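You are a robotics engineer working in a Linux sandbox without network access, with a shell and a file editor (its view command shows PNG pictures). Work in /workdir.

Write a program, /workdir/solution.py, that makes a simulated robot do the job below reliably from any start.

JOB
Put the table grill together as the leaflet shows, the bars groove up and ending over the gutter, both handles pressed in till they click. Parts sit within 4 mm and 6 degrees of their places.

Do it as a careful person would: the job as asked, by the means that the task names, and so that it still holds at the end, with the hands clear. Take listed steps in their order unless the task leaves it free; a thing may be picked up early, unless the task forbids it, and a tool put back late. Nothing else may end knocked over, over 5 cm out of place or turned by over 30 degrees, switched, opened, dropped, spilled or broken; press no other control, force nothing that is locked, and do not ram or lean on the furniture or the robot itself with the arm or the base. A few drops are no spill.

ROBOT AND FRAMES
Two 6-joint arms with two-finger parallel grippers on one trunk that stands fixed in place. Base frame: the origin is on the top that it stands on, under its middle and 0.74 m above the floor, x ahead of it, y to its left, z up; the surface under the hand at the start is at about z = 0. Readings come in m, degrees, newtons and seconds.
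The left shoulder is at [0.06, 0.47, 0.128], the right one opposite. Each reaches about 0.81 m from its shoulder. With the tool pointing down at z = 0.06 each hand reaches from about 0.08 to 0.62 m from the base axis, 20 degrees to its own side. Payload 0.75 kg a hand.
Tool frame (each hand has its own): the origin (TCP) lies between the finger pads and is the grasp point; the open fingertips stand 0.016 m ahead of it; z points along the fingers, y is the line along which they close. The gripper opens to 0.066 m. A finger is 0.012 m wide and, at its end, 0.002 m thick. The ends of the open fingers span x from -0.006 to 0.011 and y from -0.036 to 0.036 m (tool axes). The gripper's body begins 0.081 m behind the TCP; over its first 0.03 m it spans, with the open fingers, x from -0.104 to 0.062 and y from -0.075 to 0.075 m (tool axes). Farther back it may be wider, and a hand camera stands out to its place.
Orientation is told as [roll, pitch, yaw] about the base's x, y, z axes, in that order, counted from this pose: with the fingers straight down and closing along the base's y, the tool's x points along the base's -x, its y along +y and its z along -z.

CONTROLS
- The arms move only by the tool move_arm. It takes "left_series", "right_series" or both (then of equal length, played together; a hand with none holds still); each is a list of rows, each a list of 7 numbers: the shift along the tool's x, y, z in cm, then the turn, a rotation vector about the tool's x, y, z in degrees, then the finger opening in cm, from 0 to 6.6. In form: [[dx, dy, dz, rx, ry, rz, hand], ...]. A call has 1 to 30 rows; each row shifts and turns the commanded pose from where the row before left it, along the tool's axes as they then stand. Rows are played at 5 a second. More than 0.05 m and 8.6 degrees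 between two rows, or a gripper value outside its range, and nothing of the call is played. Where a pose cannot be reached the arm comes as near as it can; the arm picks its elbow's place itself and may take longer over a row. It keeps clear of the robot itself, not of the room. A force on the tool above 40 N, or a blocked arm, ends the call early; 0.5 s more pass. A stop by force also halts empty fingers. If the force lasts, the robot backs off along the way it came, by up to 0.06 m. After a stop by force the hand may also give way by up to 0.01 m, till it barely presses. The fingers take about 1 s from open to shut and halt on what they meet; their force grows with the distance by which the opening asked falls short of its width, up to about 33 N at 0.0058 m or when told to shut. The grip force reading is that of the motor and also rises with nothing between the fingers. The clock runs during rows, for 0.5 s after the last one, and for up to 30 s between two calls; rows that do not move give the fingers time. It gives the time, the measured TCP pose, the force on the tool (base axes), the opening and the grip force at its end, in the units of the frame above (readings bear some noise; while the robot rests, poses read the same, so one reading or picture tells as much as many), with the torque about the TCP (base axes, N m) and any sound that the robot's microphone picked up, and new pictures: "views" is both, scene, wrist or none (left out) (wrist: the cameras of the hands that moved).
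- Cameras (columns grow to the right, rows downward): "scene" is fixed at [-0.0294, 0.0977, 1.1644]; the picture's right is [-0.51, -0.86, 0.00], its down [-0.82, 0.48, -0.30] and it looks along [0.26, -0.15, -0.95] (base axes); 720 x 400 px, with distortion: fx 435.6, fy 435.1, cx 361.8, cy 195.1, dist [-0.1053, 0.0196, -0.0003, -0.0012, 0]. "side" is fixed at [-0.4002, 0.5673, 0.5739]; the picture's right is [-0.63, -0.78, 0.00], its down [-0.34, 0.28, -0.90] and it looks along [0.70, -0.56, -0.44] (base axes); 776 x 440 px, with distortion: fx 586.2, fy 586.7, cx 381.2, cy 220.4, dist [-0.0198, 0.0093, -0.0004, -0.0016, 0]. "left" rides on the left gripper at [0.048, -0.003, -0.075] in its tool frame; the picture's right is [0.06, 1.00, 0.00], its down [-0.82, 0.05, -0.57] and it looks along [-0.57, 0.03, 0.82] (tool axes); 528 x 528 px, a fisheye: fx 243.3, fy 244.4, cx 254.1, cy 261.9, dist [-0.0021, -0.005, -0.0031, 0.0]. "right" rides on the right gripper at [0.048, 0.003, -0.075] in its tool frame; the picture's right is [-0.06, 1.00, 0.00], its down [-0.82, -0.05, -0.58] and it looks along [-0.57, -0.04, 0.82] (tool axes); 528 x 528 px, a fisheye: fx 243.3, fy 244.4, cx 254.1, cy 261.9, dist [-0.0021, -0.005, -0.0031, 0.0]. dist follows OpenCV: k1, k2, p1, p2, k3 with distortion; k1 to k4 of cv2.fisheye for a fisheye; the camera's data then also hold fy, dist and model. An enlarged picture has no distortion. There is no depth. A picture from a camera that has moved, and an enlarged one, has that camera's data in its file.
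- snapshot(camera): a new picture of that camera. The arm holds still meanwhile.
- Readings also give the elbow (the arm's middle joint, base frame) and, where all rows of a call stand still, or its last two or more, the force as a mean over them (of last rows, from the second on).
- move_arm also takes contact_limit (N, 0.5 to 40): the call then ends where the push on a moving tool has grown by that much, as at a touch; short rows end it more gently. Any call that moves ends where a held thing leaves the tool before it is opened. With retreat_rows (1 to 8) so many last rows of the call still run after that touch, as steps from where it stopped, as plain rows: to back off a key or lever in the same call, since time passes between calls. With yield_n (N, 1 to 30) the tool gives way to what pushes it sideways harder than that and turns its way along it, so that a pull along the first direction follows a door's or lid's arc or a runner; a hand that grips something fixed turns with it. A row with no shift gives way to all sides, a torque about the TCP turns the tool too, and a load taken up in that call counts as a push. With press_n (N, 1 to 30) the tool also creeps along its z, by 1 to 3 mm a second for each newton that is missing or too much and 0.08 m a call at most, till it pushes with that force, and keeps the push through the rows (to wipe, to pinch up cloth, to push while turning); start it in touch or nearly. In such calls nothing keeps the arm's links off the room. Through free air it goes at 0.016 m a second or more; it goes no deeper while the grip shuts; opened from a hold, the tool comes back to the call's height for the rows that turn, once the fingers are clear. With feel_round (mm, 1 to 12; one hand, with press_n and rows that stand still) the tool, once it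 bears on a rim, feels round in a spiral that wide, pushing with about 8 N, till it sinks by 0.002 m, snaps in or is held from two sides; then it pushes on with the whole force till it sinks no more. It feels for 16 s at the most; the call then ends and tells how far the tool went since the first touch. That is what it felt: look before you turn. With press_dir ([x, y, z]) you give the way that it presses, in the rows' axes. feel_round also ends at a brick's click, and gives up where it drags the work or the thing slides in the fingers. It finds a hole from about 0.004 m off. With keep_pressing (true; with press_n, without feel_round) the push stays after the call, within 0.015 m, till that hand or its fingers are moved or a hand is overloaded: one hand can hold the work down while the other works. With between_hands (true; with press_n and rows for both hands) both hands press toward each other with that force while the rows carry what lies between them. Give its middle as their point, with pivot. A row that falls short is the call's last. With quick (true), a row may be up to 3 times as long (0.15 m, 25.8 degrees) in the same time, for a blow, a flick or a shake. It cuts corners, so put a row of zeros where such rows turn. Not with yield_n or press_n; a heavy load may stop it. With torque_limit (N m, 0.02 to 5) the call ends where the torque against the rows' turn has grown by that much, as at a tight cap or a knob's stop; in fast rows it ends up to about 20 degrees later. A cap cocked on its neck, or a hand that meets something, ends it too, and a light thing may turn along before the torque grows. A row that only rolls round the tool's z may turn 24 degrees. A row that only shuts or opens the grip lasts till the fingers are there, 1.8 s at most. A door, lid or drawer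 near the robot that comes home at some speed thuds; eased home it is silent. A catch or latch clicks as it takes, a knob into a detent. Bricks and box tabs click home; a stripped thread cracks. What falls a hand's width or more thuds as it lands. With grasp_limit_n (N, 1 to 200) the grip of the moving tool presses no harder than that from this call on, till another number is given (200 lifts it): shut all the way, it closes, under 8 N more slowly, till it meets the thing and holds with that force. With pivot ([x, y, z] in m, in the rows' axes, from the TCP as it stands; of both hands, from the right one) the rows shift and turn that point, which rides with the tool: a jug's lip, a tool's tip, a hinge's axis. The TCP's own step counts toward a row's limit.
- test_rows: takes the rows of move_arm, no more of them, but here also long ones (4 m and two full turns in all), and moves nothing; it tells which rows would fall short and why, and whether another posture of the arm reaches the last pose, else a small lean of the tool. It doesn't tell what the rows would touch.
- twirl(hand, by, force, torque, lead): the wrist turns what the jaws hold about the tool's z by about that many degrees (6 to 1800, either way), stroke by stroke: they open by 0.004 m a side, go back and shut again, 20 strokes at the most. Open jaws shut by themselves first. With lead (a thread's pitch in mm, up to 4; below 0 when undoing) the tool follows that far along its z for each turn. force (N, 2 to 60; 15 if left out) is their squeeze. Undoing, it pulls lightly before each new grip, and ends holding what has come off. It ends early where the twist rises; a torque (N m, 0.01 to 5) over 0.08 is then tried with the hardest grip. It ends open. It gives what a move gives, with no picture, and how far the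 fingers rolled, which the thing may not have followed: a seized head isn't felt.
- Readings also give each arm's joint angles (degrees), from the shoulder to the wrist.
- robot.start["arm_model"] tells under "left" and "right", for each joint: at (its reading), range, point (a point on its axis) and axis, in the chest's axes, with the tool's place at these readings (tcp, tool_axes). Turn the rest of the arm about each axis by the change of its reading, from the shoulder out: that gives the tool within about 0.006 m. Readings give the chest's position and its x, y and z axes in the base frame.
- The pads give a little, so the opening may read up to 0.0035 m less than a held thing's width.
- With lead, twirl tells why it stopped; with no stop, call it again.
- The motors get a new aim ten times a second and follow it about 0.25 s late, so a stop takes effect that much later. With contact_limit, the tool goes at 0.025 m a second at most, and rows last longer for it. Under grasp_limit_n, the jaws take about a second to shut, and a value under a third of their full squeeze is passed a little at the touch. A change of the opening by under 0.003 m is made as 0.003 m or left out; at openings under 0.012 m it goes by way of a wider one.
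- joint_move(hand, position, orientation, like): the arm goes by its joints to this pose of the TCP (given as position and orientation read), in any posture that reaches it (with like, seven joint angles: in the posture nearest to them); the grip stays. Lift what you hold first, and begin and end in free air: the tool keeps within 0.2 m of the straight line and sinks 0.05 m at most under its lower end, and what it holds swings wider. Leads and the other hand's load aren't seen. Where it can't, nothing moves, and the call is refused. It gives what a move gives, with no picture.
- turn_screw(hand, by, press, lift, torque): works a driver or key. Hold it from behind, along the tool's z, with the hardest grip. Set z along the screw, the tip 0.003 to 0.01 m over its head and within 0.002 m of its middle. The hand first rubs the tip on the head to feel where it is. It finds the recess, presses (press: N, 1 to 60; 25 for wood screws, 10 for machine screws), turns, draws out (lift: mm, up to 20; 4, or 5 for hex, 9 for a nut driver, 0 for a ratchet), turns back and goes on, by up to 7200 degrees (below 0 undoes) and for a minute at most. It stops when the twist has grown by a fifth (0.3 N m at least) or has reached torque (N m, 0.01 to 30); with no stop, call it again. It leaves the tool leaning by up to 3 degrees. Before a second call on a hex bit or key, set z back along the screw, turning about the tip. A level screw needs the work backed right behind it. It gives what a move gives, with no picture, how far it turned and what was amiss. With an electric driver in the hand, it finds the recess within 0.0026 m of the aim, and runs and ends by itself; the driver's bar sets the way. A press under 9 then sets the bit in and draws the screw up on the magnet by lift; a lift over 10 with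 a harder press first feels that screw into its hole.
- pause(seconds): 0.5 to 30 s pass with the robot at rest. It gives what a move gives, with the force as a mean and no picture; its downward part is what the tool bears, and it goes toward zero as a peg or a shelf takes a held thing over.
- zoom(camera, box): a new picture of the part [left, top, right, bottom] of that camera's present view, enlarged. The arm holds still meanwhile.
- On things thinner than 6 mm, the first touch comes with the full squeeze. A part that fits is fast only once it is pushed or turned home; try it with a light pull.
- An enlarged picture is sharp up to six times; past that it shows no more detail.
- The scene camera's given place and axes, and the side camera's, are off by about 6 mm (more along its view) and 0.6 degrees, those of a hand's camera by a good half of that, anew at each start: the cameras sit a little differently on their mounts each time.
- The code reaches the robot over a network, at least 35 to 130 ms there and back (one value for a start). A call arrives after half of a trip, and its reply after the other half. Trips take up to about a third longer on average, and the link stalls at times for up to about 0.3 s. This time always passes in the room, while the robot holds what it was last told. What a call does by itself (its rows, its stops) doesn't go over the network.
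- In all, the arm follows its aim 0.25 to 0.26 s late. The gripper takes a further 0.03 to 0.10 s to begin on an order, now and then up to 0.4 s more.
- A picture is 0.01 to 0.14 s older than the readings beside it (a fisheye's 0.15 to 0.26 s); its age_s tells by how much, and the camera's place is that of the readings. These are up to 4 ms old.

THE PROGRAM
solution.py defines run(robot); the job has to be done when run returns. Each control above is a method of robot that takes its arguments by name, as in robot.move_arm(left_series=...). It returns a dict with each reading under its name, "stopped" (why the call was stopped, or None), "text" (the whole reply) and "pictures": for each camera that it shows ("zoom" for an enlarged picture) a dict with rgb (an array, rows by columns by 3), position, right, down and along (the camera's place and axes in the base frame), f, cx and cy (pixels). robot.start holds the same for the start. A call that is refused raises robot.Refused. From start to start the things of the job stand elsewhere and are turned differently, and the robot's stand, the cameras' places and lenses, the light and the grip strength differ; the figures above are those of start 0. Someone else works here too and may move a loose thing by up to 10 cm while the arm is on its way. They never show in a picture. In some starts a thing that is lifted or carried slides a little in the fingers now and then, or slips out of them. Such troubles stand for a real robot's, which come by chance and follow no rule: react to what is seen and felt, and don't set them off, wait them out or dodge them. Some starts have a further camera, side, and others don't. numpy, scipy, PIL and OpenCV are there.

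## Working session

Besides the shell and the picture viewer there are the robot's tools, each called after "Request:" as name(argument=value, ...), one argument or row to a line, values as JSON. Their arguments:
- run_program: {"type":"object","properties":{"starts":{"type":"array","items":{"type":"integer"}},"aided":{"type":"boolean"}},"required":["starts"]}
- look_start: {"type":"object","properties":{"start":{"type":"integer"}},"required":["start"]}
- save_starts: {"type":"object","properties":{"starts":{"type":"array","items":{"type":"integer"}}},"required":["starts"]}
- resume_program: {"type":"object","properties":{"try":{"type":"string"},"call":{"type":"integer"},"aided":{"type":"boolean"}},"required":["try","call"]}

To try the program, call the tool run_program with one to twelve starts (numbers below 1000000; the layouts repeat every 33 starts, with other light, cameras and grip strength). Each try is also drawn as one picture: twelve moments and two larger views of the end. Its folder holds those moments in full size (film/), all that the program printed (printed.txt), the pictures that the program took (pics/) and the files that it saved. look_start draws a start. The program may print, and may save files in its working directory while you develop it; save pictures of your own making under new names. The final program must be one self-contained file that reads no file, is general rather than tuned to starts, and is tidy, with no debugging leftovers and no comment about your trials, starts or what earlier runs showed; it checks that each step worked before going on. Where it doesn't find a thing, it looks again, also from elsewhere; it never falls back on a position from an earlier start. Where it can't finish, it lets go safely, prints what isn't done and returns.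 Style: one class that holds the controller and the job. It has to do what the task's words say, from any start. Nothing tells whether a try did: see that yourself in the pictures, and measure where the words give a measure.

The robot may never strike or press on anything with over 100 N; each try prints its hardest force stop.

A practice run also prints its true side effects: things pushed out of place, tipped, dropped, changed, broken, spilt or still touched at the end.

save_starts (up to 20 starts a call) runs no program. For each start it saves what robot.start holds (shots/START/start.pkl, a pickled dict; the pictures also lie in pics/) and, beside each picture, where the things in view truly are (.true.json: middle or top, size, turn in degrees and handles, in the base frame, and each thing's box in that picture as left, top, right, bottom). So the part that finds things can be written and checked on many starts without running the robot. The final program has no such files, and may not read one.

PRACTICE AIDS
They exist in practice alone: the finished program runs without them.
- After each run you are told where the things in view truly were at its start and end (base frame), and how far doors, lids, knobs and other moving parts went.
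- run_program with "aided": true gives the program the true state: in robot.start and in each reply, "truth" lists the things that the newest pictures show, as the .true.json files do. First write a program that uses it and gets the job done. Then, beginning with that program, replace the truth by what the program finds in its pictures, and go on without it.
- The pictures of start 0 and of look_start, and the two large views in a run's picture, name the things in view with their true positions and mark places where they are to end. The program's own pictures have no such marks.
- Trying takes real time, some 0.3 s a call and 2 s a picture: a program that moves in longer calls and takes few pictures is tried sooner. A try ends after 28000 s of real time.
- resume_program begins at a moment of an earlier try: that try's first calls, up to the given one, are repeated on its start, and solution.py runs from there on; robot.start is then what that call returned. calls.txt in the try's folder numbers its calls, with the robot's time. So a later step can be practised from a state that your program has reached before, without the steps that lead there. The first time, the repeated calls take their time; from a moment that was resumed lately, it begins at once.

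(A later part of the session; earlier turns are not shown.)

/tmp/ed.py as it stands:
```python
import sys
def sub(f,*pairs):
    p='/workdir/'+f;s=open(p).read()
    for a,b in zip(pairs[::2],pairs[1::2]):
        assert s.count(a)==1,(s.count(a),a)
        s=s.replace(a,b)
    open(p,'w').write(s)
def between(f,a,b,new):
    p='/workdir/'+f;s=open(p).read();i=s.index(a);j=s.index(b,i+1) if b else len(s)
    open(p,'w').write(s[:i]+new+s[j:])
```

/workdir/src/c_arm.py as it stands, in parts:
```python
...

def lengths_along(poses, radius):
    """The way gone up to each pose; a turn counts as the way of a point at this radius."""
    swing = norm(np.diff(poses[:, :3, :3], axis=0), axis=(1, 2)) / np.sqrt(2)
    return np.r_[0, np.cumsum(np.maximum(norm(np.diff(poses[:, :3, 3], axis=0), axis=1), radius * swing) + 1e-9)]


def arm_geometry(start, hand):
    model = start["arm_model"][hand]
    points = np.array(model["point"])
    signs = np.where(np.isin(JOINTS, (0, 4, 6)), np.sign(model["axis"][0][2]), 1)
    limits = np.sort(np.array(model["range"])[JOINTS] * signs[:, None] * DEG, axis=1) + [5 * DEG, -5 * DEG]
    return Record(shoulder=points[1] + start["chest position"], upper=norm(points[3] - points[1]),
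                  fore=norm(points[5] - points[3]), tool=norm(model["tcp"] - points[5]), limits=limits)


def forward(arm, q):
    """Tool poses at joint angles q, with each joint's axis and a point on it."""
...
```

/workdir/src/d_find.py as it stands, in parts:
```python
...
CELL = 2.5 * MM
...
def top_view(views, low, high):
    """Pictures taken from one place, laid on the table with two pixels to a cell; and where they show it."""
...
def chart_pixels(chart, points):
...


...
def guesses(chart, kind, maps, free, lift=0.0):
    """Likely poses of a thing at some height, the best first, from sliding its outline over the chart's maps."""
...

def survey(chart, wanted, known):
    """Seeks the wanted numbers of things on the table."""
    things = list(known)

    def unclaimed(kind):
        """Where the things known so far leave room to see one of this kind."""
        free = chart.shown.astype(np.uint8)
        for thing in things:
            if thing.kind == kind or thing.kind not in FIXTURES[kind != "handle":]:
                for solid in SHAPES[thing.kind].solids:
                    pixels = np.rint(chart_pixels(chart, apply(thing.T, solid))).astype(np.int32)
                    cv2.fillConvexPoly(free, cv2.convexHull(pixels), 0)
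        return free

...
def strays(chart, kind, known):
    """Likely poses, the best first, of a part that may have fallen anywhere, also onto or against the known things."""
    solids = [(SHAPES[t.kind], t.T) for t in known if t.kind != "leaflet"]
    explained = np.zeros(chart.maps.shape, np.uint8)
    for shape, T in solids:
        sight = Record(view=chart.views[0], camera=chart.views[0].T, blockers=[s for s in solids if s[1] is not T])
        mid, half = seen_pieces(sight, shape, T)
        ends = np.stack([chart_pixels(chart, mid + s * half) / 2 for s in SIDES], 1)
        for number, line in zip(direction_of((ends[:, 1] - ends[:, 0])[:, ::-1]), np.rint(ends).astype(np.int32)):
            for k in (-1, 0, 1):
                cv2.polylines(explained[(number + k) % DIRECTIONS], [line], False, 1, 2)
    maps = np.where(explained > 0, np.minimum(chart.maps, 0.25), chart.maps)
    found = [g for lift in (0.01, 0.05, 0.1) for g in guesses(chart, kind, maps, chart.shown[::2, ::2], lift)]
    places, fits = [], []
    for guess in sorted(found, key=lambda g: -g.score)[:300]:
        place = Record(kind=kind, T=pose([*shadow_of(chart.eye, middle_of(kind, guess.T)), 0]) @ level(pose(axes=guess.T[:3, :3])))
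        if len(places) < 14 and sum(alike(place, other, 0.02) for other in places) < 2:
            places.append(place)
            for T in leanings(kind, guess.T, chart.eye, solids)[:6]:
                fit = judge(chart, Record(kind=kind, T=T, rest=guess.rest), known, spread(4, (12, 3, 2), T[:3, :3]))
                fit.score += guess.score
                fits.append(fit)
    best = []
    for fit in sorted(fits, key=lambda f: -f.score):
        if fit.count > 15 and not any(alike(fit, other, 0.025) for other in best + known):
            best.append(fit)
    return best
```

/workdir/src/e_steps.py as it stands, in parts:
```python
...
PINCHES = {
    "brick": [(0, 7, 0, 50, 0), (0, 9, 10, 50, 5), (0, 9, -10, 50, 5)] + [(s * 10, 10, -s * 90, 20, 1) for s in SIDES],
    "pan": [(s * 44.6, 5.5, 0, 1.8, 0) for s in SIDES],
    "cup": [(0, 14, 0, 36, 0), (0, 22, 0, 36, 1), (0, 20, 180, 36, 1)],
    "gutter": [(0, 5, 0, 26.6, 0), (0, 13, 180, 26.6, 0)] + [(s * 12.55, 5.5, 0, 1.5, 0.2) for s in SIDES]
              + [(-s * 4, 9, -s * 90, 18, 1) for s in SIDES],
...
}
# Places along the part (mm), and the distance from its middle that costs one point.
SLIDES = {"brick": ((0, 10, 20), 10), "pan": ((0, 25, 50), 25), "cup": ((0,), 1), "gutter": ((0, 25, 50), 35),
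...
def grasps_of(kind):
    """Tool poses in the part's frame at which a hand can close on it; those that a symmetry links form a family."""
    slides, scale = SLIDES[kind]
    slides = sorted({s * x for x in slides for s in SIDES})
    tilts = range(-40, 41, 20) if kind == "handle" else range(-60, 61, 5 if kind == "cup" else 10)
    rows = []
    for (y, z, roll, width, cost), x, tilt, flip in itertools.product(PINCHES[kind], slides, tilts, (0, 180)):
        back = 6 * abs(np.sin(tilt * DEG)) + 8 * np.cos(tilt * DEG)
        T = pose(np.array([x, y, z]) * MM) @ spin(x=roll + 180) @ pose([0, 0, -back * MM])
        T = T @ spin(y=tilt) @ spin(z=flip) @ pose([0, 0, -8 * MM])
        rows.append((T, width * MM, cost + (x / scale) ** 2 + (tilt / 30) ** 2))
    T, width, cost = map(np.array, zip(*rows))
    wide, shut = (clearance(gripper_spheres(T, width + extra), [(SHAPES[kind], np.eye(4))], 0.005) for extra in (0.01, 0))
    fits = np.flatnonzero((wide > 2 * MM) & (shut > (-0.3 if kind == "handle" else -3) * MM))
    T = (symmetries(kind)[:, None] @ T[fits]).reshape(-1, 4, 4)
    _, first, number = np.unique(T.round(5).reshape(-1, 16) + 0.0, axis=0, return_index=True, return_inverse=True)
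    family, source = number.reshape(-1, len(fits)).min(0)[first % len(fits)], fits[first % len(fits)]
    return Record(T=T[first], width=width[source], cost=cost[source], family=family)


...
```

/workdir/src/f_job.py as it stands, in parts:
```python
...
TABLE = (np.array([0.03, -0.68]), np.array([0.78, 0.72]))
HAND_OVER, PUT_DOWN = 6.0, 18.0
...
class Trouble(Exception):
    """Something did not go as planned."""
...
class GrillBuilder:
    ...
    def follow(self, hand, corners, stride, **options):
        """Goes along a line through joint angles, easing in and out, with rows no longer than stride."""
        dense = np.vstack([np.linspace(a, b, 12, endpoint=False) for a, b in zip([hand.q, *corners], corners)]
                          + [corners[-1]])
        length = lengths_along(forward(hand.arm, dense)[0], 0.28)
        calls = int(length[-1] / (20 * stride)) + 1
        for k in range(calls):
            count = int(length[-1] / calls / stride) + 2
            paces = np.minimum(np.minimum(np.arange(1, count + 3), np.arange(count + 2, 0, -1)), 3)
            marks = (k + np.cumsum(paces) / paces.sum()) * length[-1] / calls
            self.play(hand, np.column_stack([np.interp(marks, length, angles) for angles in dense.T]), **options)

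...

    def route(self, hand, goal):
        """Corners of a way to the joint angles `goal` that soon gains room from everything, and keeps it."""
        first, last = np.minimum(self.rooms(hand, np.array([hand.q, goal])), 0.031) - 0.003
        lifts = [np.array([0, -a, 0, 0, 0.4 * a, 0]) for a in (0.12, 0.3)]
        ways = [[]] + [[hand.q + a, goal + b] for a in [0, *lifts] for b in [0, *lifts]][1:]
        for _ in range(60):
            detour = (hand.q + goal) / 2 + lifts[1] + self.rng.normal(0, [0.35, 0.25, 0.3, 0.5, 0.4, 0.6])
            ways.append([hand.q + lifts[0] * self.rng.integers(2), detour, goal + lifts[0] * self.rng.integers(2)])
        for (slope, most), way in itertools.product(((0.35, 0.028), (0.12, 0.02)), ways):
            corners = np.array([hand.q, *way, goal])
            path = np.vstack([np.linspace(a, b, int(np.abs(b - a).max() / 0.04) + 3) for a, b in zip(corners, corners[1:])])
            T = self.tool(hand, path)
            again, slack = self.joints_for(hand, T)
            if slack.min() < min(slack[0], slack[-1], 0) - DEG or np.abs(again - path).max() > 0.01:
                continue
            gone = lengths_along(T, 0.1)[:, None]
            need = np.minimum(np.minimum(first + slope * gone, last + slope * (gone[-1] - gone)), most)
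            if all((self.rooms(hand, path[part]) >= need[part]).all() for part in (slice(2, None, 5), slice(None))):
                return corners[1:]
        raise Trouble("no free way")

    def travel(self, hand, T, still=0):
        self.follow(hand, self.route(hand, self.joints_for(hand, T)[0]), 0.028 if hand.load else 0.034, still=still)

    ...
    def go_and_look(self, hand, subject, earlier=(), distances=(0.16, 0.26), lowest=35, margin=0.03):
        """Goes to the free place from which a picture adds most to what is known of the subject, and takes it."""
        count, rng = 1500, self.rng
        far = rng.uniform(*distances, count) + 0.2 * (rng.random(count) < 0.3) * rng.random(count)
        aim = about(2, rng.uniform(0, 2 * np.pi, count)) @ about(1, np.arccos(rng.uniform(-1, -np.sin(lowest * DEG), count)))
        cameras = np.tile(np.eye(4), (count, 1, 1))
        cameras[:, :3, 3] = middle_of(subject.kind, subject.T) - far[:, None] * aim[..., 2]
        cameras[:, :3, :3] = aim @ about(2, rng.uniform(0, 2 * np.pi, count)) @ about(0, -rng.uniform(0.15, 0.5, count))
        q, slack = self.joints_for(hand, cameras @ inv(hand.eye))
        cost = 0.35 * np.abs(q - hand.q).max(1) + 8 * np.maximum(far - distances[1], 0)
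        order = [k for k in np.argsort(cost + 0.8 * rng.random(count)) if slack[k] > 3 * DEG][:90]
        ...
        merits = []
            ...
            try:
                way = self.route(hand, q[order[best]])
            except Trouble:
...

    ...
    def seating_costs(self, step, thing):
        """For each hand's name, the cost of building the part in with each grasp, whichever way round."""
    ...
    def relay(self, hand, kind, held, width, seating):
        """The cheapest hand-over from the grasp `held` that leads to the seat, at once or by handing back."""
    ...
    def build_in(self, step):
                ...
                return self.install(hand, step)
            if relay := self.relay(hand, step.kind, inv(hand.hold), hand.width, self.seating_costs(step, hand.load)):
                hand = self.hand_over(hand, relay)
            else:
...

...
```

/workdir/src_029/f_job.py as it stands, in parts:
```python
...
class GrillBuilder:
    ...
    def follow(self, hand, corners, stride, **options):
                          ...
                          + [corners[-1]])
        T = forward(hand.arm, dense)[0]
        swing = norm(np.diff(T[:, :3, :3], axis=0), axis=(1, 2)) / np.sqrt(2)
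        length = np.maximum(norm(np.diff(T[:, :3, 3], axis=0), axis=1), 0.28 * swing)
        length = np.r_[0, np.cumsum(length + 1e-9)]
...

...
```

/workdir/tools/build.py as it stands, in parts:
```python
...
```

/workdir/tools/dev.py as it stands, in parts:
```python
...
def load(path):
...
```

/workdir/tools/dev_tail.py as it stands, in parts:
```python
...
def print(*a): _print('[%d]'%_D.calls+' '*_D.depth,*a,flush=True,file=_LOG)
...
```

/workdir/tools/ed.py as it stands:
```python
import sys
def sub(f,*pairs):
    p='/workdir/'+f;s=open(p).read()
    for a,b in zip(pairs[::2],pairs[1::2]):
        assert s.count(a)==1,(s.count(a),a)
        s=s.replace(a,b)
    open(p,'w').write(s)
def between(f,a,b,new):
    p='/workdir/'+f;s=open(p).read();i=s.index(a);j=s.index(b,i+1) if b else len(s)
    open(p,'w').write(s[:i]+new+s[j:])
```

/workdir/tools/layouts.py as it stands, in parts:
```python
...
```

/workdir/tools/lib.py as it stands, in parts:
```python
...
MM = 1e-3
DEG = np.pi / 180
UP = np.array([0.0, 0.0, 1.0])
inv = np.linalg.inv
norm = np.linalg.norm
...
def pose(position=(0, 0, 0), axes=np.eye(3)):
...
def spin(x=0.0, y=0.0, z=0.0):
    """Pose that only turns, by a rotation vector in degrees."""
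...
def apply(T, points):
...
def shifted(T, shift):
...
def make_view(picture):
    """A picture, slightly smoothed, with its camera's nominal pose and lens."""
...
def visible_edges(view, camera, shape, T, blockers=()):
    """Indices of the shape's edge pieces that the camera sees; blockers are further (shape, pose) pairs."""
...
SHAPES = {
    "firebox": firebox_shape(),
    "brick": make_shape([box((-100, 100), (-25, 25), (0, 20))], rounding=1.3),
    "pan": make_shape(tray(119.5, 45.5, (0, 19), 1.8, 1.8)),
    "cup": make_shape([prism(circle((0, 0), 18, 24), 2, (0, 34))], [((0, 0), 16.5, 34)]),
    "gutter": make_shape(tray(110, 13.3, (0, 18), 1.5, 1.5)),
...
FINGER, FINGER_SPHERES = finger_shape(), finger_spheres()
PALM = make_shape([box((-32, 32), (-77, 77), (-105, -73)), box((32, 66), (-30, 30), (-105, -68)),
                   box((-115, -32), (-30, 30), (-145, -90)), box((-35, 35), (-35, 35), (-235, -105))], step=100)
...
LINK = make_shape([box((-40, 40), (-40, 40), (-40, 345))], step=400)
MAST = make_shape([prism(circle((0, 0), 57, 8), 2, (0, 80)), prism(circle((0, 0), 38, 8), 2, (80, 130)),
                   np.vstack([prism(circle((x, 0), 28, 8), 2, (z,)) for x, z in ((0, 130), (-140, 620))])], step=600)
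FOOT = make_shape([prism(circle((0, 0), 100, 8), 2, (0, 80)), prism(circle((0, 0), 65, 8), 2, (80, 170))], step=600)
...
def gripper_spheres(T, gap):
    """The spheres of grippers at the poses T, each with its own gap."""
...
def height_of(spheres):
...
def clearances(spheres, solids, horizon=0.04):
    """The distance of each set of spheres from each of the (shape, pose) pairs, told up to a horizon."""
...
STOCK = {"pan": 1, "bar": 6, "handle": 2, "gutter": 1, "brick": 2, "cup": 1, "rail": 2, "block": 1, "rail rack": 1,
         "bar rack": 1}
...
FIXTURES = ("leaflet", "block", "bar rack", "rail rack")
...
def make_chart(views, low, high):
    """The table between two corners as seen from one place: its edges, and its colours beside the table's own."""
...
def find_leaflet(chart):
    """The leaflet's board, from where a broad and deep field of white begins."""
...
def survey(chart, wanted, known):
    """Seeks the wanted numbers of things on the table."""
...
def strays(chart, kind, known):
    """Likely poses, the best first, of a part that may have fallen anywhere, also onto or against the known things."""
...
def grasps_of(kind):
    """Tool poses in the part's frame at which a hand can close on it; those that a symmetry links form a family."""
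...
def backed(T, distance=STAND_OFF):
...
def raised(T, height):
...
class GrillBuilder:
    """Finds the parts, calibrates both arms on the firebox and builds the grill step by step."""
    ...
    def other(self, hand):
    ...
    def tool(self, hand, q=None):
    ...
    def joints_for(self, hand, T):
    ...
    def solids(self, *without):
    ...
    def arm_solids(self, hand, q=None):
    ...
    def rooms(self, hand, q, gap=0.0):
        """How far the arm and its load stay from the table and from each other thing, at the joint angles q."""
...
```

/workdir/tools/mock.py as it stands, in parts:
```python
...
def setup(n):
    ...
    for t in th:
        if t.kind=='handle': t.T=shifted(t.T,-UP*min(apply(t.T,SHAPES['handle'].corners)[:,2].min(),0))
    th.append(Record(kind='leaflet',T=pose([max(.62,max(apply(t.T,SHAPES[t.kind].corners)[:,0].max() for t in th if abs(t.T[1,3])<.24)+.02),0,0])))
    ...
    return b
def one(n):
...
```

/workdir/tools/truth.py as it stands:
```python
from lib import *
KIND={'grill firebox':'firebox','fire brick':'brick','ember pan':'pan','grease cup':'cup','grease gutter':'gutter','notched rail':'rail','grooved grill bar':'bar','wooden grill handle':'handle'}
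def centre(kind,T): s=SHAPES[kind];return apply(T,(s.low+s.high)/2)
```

```bash
cd /workdir && cat > /tmp/d3.py <<'E'
import sys;sys.path.insert(0,'/workdir/tools')
from mock import *
import mock
np.set_printoptions(precision=0,suppress=True,linewidth=200)
NAME={id(v):k for k,v in SHAPES.items()};NAME.update({id(FINGER):'FINGER',id(PALM):'PALM',id(LINK):'LINK',id(MAST):'MAST',id(FOOT):'FOOT'})
r0=GrillBuilder.route
def route(s,h,goal):
    try: return r0(s,h,goal)
    except Trouble:
        if sys._getframe(1).f_code.co_name!='go_and_look':
            names=[NAME[id(a)] for a,_ in s.solids(h.load)+s.furniture+s.arm_solids(s.other(h))]+['table']
            for q in (h.q,goal):
                r=s.rooms(h,q);print(' ',h.name,h.load and h.load.kind,q/DEG,s.tool(h,q)[:3,3]*1000,'slack %.0f'%(s.joints_for(h,s.tool(h,q))[1]/DEG),[(n,round(x*1000)) for n,x in zip(names,r) if x<.03])
            path=np.linspace(h.q,goal,40);again,slack=s.joints_for(h,s.tool(h,path));print('   direct slack',slack.min()/DEG,np.abs(again-path).max(),'other',s.tool(s.other(h))[:3,3]*1000)
        raise
GrillBuilder.route=route
p0=GrillBuilder.plan_pick
def plan(s,thing,step,hands):
    p=p0(s,thing,step,hands)
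    if not np.isfinite(p.cost):
        print(' no grasp',thing.kind,thing.T[:3,3]*1000,'x',thing.T[:3,0]*10,'z',thing.T[:3,2]*10)
        G=grasps_of(thing.kind);tools=thing.T@G.T
        for h in s.hands:
            slack=np.min([s.joints_for(h,T)[1] for T in (tools,backed(tools),raised(tools,.05))],0)
            sp=gripper_spheres(tools,G.width+.006);sol=s.solids(thing)+s.furniture;names=[NAME[id(a)] for a,_ in sol]+['table']
            R=np.concatenate([clearances(sp,sol),height_of(sp)[:,None]+.003],1)
            ok=np.flatnonzero((slack>2*DEG)&(tools[:,2,2]<-.4))
            for k in ok[np.argsort(-R.min(1)[ok])][:2]: print('   ',h.name,'tilt %.0f'%(np.arccos(-tools[k,2,2])/DEG),[(n,round(x*1000,1)) for n,x in zip(names,R[k]) if x<.004])
    return p
GrillBuilder.plan_pick=plan
def f(n): print(one(n),flush=True)
from multiprocessing import Pool
for n in sys.argv[1:]: f(int(n))
E
(OMP_NUM_THREADS=1 python3 /tmp/d3.py 4 7 8 11 > /tmp/d3a.txt &  OMP_NUM_THREADS=1 python3 /tmp/d3.py 13 15 17 > /tmp/d3b.txt; wait); cat /tmp/d3a.txt /tmp/d3b.txt | sed 's/np.float64//g'
```

```text
 no grasp bar [343. 452.  -8.] x [7. 7. 0.] z [ 4. -5.  8.]
    left tilt 41 [('table', (-6.2))]
    left tilt 41 [('table', (-6.2))]
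4: 24s calls 395 rows 3496 | b6 FAIL no hand gets at the bar @['pick']; h2 l>10
  left handle [ -38.   10.  113.   20.   36. -132.] [429. 231.  69.] slack 26 [('firebox', 29), ('bar', 6), ('bar', 16)]
  left handle [-115.   -4.  125.   60.   82.  -30.] [102. 154. 181.] slack 27 [('firebox', 19), ('rail', 22), ('rail', 23), ('bar', 16)]
   direct slack 26.30246026345946 5.551115123125783e-16 other [ 330. -500.  300.]
7: 22s calls 431 rows 3998 | b1 r>13; b2 r>13; pan r>8; h1 FAIL no free way @['install', 'travel', 'route', 'route']; h2 l>15
 no grasp bar [241. 531.  -8.] x [ 9. -4.  0.] z [-3. -6.  8.]
    left tilt 41 [('table', (-6.2))]
    left tilt 41 [('table', (-6.2))]
8: 22s calls 413 rows 3673 | b2 r>13; b6 FAIL no hand gets at the bar @['pick']; h1 l>10; h2 l>10
 no grasp handle [528.  44.  10.] x [10. -1.  0.] z [ -1. -10.   1.]
    left tilt 35 [('table', (-0.1))]
    left tilt 35 [('firebox', (0.3)), ('bar', (3.6)), ('table', (-0.1))]
    right tilt 44 [('bar', (-0.4)), ('bar', (-0.6)), ('bar', (-0.6)), ('bar', (-0.6)), ('table', (-0.7))]
    right tilt 55 [('bar', (3.2)), ('bar', (0.1)), ('table', (-2.0))]
11: 24s calls 404 rows 3752 | b6 l>10; h1 r>10; h2 FAIL no hand gets at the handle @['pick']
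  left None [-104.    6.  134.  100.   63.   35.] [145.  72. 145.] slack 17 []
  left None [  6. -15.  92.   0. 103.   6.] [330. 500. 300.] slack 18 []
   direct slack 17.4842579435321 4.440892098500626e-16 other [246.   3. 112.]
 no grasp bar [530. 239.  -8.] x [ 0. 10.  0.] z [ 7. -0.  8.]
    left tilt 41 [('table', (-6.2))]
    left tilt 41 [('table', (-6.2))]
13: 21s calls 359 rows 3289 | b2 FAIL no free way @['pick', 'inspect', 'retire', 'travel', 'route', 'route']; b6 FAIL no hand gets at the bar @['pick']
  left None [-106.    2.  113.   63.   91.   71.] [145. 130. 222.] slack 30 [('PALM', 24)]
  left None [  6. -15.  92.   0. 103.   6.] [330. 500. 300.] slack 18 []
   direct slack 18.194592083449844 4.440892098500626e-16 other [228. 112. 231.]
15: 22s calls 425 rows 4017 | b5 l>13; b6 l>12 FAIL no free way @['hand_over', 'hand_over', 'retire', 'travel', 'route', 'route']
 no grasp handle [409.  19.  26.] x [  2. -10.   0.] z [-9. -2.  3.]
    left tilt 40 [('firebox', (2.2)), ('bar', (-5.5)), ('bar', (-5.5))]
    left tilt 40 [('firebox', (2.2)), ('bar', (-5.5)), ('bar', (-0.0)), ('bar', (-5.5)), ('bar', (-0.0))]
    right tilt 44 [('firebox', (1.9)), ('bar', (-0.3)), ('bar', (-11.7))]
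    right tilt 44 [('firebox', (1.9)), ('bar', (-0.3)), ('bar', (-11.7))]
17: 22s calls 387 rows 3563 | h1 r>13; h2 FAIL no hand gets at the handle @['pick']
```

```bash
cd /workdir && cat > /tmp/e5.py <<'E'
import sys;sys.path.insert(0,'/workdir/tools')
from ed import *
F='src/f_job.py'
between(F,'    def route(self','    def travel(','''    def route(self, hand, goal, tries=700):
        """Corners of a way to the joint angles `goal` that soon gains room from everything, and keeps it.

        Branches are grown from both ends, upward first, till two of them can be joined.
        """
        ends = self.tool(hand, np.array([hand.q, goal]))
        given = np.minimum(self.rooms(hand, np.array([hand.q, goal])), 0.031)[:, None] - 0.003
        least_slack, slope, most = min(self.joints_for(hand, ends)[1].min(), 0) - DEG, 0.35, 0.028

        def is_free(a, b):
            path = np.linspace(a, b, int(np.abs(b - a).max() / 0.04) + 3)
            T = self.tool(hand, path)
            again, slack = self.joints_for(hand, T)
            need = np.minimum((given + slope * separation(ends[:, None], T, 0.1)[..., None]).min(0), most)
            return (slack.min() > least_slack and np.abs(again - path).max() < 0.01
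                    and all((self.rooms(hand, path[part]) >= need[part]).all() for part in (slice(-1, 0, -5), slice(None))))

        if is_free(hand.q, goal):
            return [goal]
        trees, lift = ([[hand.q]], [[goal]]), np.array([0, -1, 0, 0, 0.4, 0])
        for k in range(tries):
            slope, most = (slope, most) if k < 250 else (0.12, 0.02)
            own, others = trees[k % 2], trees[1 - k % 2]
            branch = own[self.rng.integers(len(own)) if k > 3 else 0]
            size = (0.12, 0.3)[k // 2] if k < 4 else self.rng.choice([0.06, 0.15, 0.4])
            branch = branch + [branch[-1] + size * (lift if k < 4 else 0.6 * lift + self.rng.normal(size=6))]
            if not is_free(*branch[-2:]):
                continue
            own.append(branch)
            for other in sorted(others, key=lambda way: len(way) + norm(way[-1] - branch[-1]))[:3]:
                if is_free(branch[-1], other[-1]):
                    way = (branch + other[::-1])[::-1 if k % 2 else 1]
                    for n in range(len(way) - 2, 0, -1):
                        if is_free(way[n - 1], way[n + 1]):
                            del way[n]
                    return way[1:]
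        raise Trouble("no free way")

''')
sub(F,'''        length = lengths_along(forward(hand.arm, dense)[0], 0.28)
''','''        T = forward(hand.arm, dense)[0]
        length = np.r_[0, np.cumsum(separation(T[1:], T[:-1], 0.28) + 1e-9)]
''','way = self.route(hand, q[order[best]])','way = self.route(hand, q[order[best]], 60)')
between('src/c_arm.py','def lengths_along','def arm_geometry','''def separation(A, B, radius):
    """How far apart poses are; a turn counts as the way of a point at this radius."""
    return np.maximum(norm((A - B)[..., :3, 3], axis=-1), radius * norm((A - B)[..., :3, :3], axis=(-2, -1)) / np.sqrt(2))


''')
S='src/e_steps.py'
sub(S,'''    rows = []
    for (y, z, roll, width, cost), x, tilt, flip in itertools.product(PINCHES[kind], slides, tilts, (0, 180)):
        back = 6 * abs(np.sin(tilt * DEG)) + 8 * np.cos(tilt * DEG)
        T = pose(np.array([x, y, z]) * MM) @ spin(x=roll + 180) @ pose([0, 0, -back * MM])
        T = T @ spin(y=tilt) @ spin(z=flip) @ pose([0, 0, -8 * MM])
        rows.append((T, width * MM, cost + (x / scale) ** 2 + (tilt / 30) ** 2))
''','''    pinches = [(pose(np.array([x, y, z]) * MM) @ spin(x=roll + 180), width, cost + (x / scale) ** 2)
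               for (y, z, roll, width, cost), x in itertools.product(PINCHES[kind], slides)]
    if kind == "handle":
        pinches += [(pose(np.array([28, 0, z]) * MM) @ spin(y=90) @ spin(x=roll) @ pose([0, 0, 5 * MM]), 6, cost)
                    for z, cost in PEG_PINCHES for roll in (60, 75, 90, 105, 120, -60, -75, -90, -105, -120)]
    rows = []
    for (T, width, cost), tilt, flip in itertools.product(pinches, tilts, (0, 180)):
        back = 6 * abs(np.sin(tilt * DEG)) + 8 * np.cos(tilt * DEG)
        T = T @ pose([0, 0, -back * MM]) @ spin(y=tilt) @ spin(z=flip) @ pose([0, 0, -8 * MM])
        rows.append((T, width * MM, cost + (tilt / 30) ** 2))
''','''# Places along the part''','''# Pinches across a handle's peg: the place along it (mm), and a cost.
PEG_PINCHES = ((-25, 4), (-52, 6))
# Places along the part''')
sub('tools/mock.py',"        if t.kind=='handle': t.T=shifted(t.T,-UP*min(apply(t.T,SHAPES['handle'].corners)[:,2].min(),0))","        t.T=shifted(t.T,-UP*min(apply(t.T,SHAPES[t.kind].corners)[:,2].min(),0))")
t=open('/tmp/d3.py').read().replace('def route(s,h,goal):','def route(s,h,goal,*a):').replace('r0(s,h,goal)','r0(s,h,goal,*a)');open('/tmp/d3.py','w').write(t)
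E
python3 /tmp/e5.py; python3 tools/build.py; (OMP_NUM_THREADS=1 python3 /tmp/d3.py 0 1 2 3 4 5 6 7 8 9 > /tmp/d3a.txt &  OMP_NUM_THREADS=1 python3 /tmp/d3.py 10 11 12 13 14 15 16 17 18 19 > /tmp/d3b.txt; wait); cat /tmp/d3a.txt /tmp/d3b.txt | sed 's/np.float64//g'
```

```text
0: 23s calls 437 rows 3968 | rail l>8; h1 l>10; h2 r>10
1: 26s calls 443 rows 4018 | cup down; gutter r>6; h2 l>7
2: 20s calls 455 rows 4167 | gutter r>9; rail l>10; h1 l>8; h2 l>10
3: 26s calls 431 rows 3812 | cup r>16 l>9; h2 l>6
4: 22s calls 428 rows 3799 | b6 l>12; h2 l>10
5: 24s calls 466 rows 4364 | b4 l>14; b5 l>12; b6 l>12; h1 r>10; h2 l>6
6: 23s calls 450 rows 4058 | b1 r>12; b2 r>13; h1 r>6; h2 l>6
7: 21s calls 450 rows 4231 | b1 r>13; b2 r>13; pan r>8; h2 r>6
8: 23s calls 452 rows 4124 | b2 r>13; b6 l>11; h1 l>7; h2 r>7
9: 25s calls 455 rows 4259 | cup down; gutter r>8; h1 l>7; h2 l>10
10: 22s calls 448 rows 4029 | b1 r>12; b2 r>12; h1 l>8; h2 r>9
11: 23s calls 457 rows 4300 | b6 l>10; h1 r>10; h2 l>6
12: 18s calls 398 rows 3607 | 
13: 21s calls 409 rows 3677 | b6 l>11
14: 21s calls 430 rows 3947 | b6 l>12; h2 l>10
15: 20s calls 434 rows 3950 | b5 l>13; b6 l>12
16: 23s calls 426 rows 3884 | b2 r>11; h1 r>7
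17: 21s calls 418 rows 3804 | h1 r>13; h2 l>6
18: 22s calls 450 rows 4180 | rail l>7; h1 l>7; h2 l>6
19: 21s calls 447 rows 4152 | b1 r>12; b2 r>12; h2 r>7
```

```bash
cd /workdir && python3 - <<'E'
import sys;sys.path.insert(0,'/workdir/tools')
from ed import *
sub('src/f_job.py','''            if relay := self.relay(hand, step.kind, inv(hand.hold), hand.width, self.seating_costs(step, hand.load)):
''','''            relay = self.relay(hand, step.kind, inv(hand.hold), hand.width, self.seating_costs(step, hand.load))
            if relay and (step.kind != "cup" or relay.cost < 2 * HAND_OVER):
''')
E
cat > tools/t_survey.py <<'E'
import sys,pickle,glob,time;sys.path.insert(0,'/workdir/tools')
from truth import *
np.set_printoptions(precision=2,suppress=True,linewidth=200)
def one(f,extra=0):
    d=pickle.load(open(f,'rb'));views=[make_view(p) for p in [d['base']]+d['tiles']]
    t0=time.time();c=make_chart(views,*TABLE)
    th=find_leaflet(c);th+=survey(c,{'firebox':1},th);th+=survey(c,STOCK,th)
    out=['%s %.1fs'%(f,time.time()-t0)]
    tr=[(KIND[t['name']],np.array(t['centre']),t['tilt']) for t in d['truth']]
    off=np.median([min((c-centre(t.kind,t.T) for k,c,_ in tr if k==t.kind),key=norm) for t in th if t.kind not in FIXTURES],0);used=set()
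    for t in th[1:]:
        s=''
        if t.kind not in FIXTURES:
            j=min((j for j in range(len(tr)) if tr[j][0]==t.kind),key=lambda j:norm(tr[j][1]-centre(t.kind,t.T)-off));e=norm((tr[j][1]-centre(t.kind,t.T)-off)[:2])*1000
            s='err %.0f'%e+(' BAD' if e>14 or j in used  else '');used.add(j) if e<14 else 0
        if 'BAD' in s or t.score<.5: out.append('  %s %.2f %s'%(t.kind,t.score,s))
    out+=['  MISSED %s %s'%(tr[j][:2]) for j in range(len(tr)) if j not in used]+['  no '+k for k in FIXTURES if k not in [t.kind for t in th]]
    k='gutter';t0=time.time();r=strays(c,k,[t for t in th if t.kind!=k]);out.append('  strays %.0fs %s'%(time.time()-t0,[(round(float(f.score),2),centre(k,f.T)) for f in r[:2]])+str([x[1] for x in tr if x[0]==k]))
    return ' '.join(out)
if __name__=='__main__':
    from multiprocessing import Pool
    cv2.setNumThreads(0)
    fs=[a for a in sys.argv[1:] if a[0]!='-'] or sorted(glob.glob('runs/00[56]_start*/log.pkl'))
    with Pool(2) as p:
        for o in p.imap(one,fs): print(o,flush=True)
E
python3 tools/build.py dev v=2; OMP_NUM_THREADS=1 python3 tools/t_survey.py | sed 's/array//g'
```

```text
runs/005_start0/log.pkl 14.6s   bar rack 0.42    strays 2s [(1.66, ([ 0.56, -0.31,  0.01])), (1.42, ([0.74, 0.04, 0.01]))][([ 0.56, -0.31,  0.01])]
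runs/005_start2/log.pkl 12.0s   bar rack 0.44    strays 3s [(1.75, ([ 0.48, -0.3 ,  0.01])), (1.45, ([ 0.71, -0.01,  0.02]))][([ 0.48, -0.3 ,  0.01])]
runs/006_start1/log.pkl 13.1s   bar rack 0.44    strays 3s [(1.86, ([ 0.52, -0.2 ,  0.01])), (1.51, ([0.72, 0.01, 0.01]))][([ 0.52, -0.21,  0.01])]
runs/006_start12/log.pkl 11.2s   bar rack 0.49    strays 3s [(1.61, ([ 0.54, -0.22,  0.02])), (1.32, ([0.75, 0.05, 0.02]))][([ 0.54, -0.23,  0.01])]
runs/006_start13/log.pkl 12.5s   bar rack 0.46    strays 3s [(1.82, ([ 0.47, -0.27,  0.02])), (1.52, ([ 0.48, -0.24,  0.01]))][([ 0.48, -0.28,  0.01])]
runs/006_start19/log.pkl 15.6s   bar rack 0.43    strays 3s [(1.83, ([ 0.48, -0.11,  0.01])), (1.42, ([0.72, 0.13, 0.01]))][([ 0.49, -0.12,  0.01])]
runs/006_start3/log.pkl 11.7s   bar rack 0.35    strays 3s [(1.81, ([ 0.49, -0.16,  0.02])), (1.42, ([0.72, 0.08, 0.01]))][([ 0.49, -0.17,  0.01])]
runs/006_start4/log.pkl 8.3s   handle 0.64 err 49 BAD   bar rack 0.35    MISSED handle [0.55 0.13 0.01]   strays 3s [(1.81, ([ 0.52, -0.19,  0.02])), (1.44, ([ 0.52, -0.16,  0.02]))][([ 0.5 , -0.2 ,  0.01])]
runs/006_start5/log.pkl 11.5s   bar rack 0.45    strays 2s [(1.79, ([ 0.52, -0.31,  0.01])), (1.41, ([ 0.71, -0.21,  0.02]))][([ 0.53, -0.3 ,  0.01])]
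```

```bash
cd /workdir && python3 - <<'E'
import sys;sys.path.insert(0,'/workdir/tools')
from ed import *
sub('src/d_find.py','''    found = [g for lift in (0.01, 0.05, 0.1) for g in guesses(chart, kind, maps, chart.shown[::2, ::2], lift)]
''','''    free = uncovered(chart, [t for t in known if t.kind == "leaflet"])
    found = [g for lift in (0.01, 0.05, 0.1) for g in guesses(chart, kind, maps, free[::2, ::2], lift)]
''')
between('src/d_find.py','''        free = chart.shown.astype(np.uint8)
        for thing in things:''','''    def is_free''','''        return uncovered(chart, [t for t in things if t.kind == kind or t.kind not in FIXTURES[kind != "handle":]])

''')
sub('src/d_find.py','''def survey(''','''def uncovered(chart, things):
    """Where the chart shows none of these things."""
    free = chart.shown.astype(np.uint8)
    for thing in things:
        for solid in SHAPES[thing.kind].solids:
            cv2.fillConvexPoly(free, cv2.convexHull(np.rint(chart_pixels(chart, apply(thing.T, solid))).astype(np.int32)), 0)
    return free


def survey(''')
E
python3 tools/build.py dev v=2
cat >> tools/redo.py <<'E'
def chart_image(c,things,crop=None,scale=1,col=(0,255,0),im=None):
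    low=c.low;high=low+np.array(c.shown.shape)*CELL/2-1e-6
    if im is None:
        im,_=top_view(c.views,low,high);im=np.ascontiguousarray((255*np.clip((np.exp(im)-16)/255,0,1)**.7).astype(np.uint8))
        im=cv2.resize(im,None,fx=scale,fy=scale,interpolation=cv2.INTER_CUBIC)
    for t in things:
        sh=SHAPES[t.kind];i=visible_edges(c.views[0],c.views[0].T,sh,t.T)
        a,b=[(chart_pixels(c,apply(t.T,sh.mid[i]+k*sh.half[i]))+.5)*scale-.5 for k in(-.4,.4)]
        for p,q in zip(a,b): cv2.line(im,tuple(np.rint(p*16).astype(int)),tuple(np.rint(q*16).astype(int)),col,1,cv2.LINE_AA,4)
    if crop is not None:
        (x,y),r=crop;i,j=((np.array([x,y])-low)/(CELL/2)*scale).astype(int);r=int(r/(CELL/2)*scale)
        im=np.pad(im,((r,r),(r,r),(0,0)))[i:i+2*r,j:j+2*r]
    return im
E
cat > /tmp/d4.py <<'E'
import sys,pickle;sys.path.insert(0,'/workdir/tools')
from redo import *
d=pickle.load(open('runs/006_start4/log.pkl','rb'));views=[make_view(p) for p in [d['base']]+d['tiles']]
c=make_chart(views,*TABLE);th=find_leaflet(c);th+=survey(c,{'firebox':1},th);th+=survey(c,STOCK,th)
print([(t.T[:3,3]*1000,t.rest,t.score) for t in th if t.kind=='handle'])
cv2.imwrite('/tmp/sv4_a.png',np.hstack([chart_image(c,x,((.54,.08),.13),2)[::-1,::-1,::-1] for x in ([],th)]))
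E
python3 /tmp/d4.py
```

```text
[(array([526.8, 123. ,  64.7]), 2, np.float64(0.6435936044088656)), (array([549.3,  49.3,  62.4]), 2, np.float64(0.646985740206952))]
```

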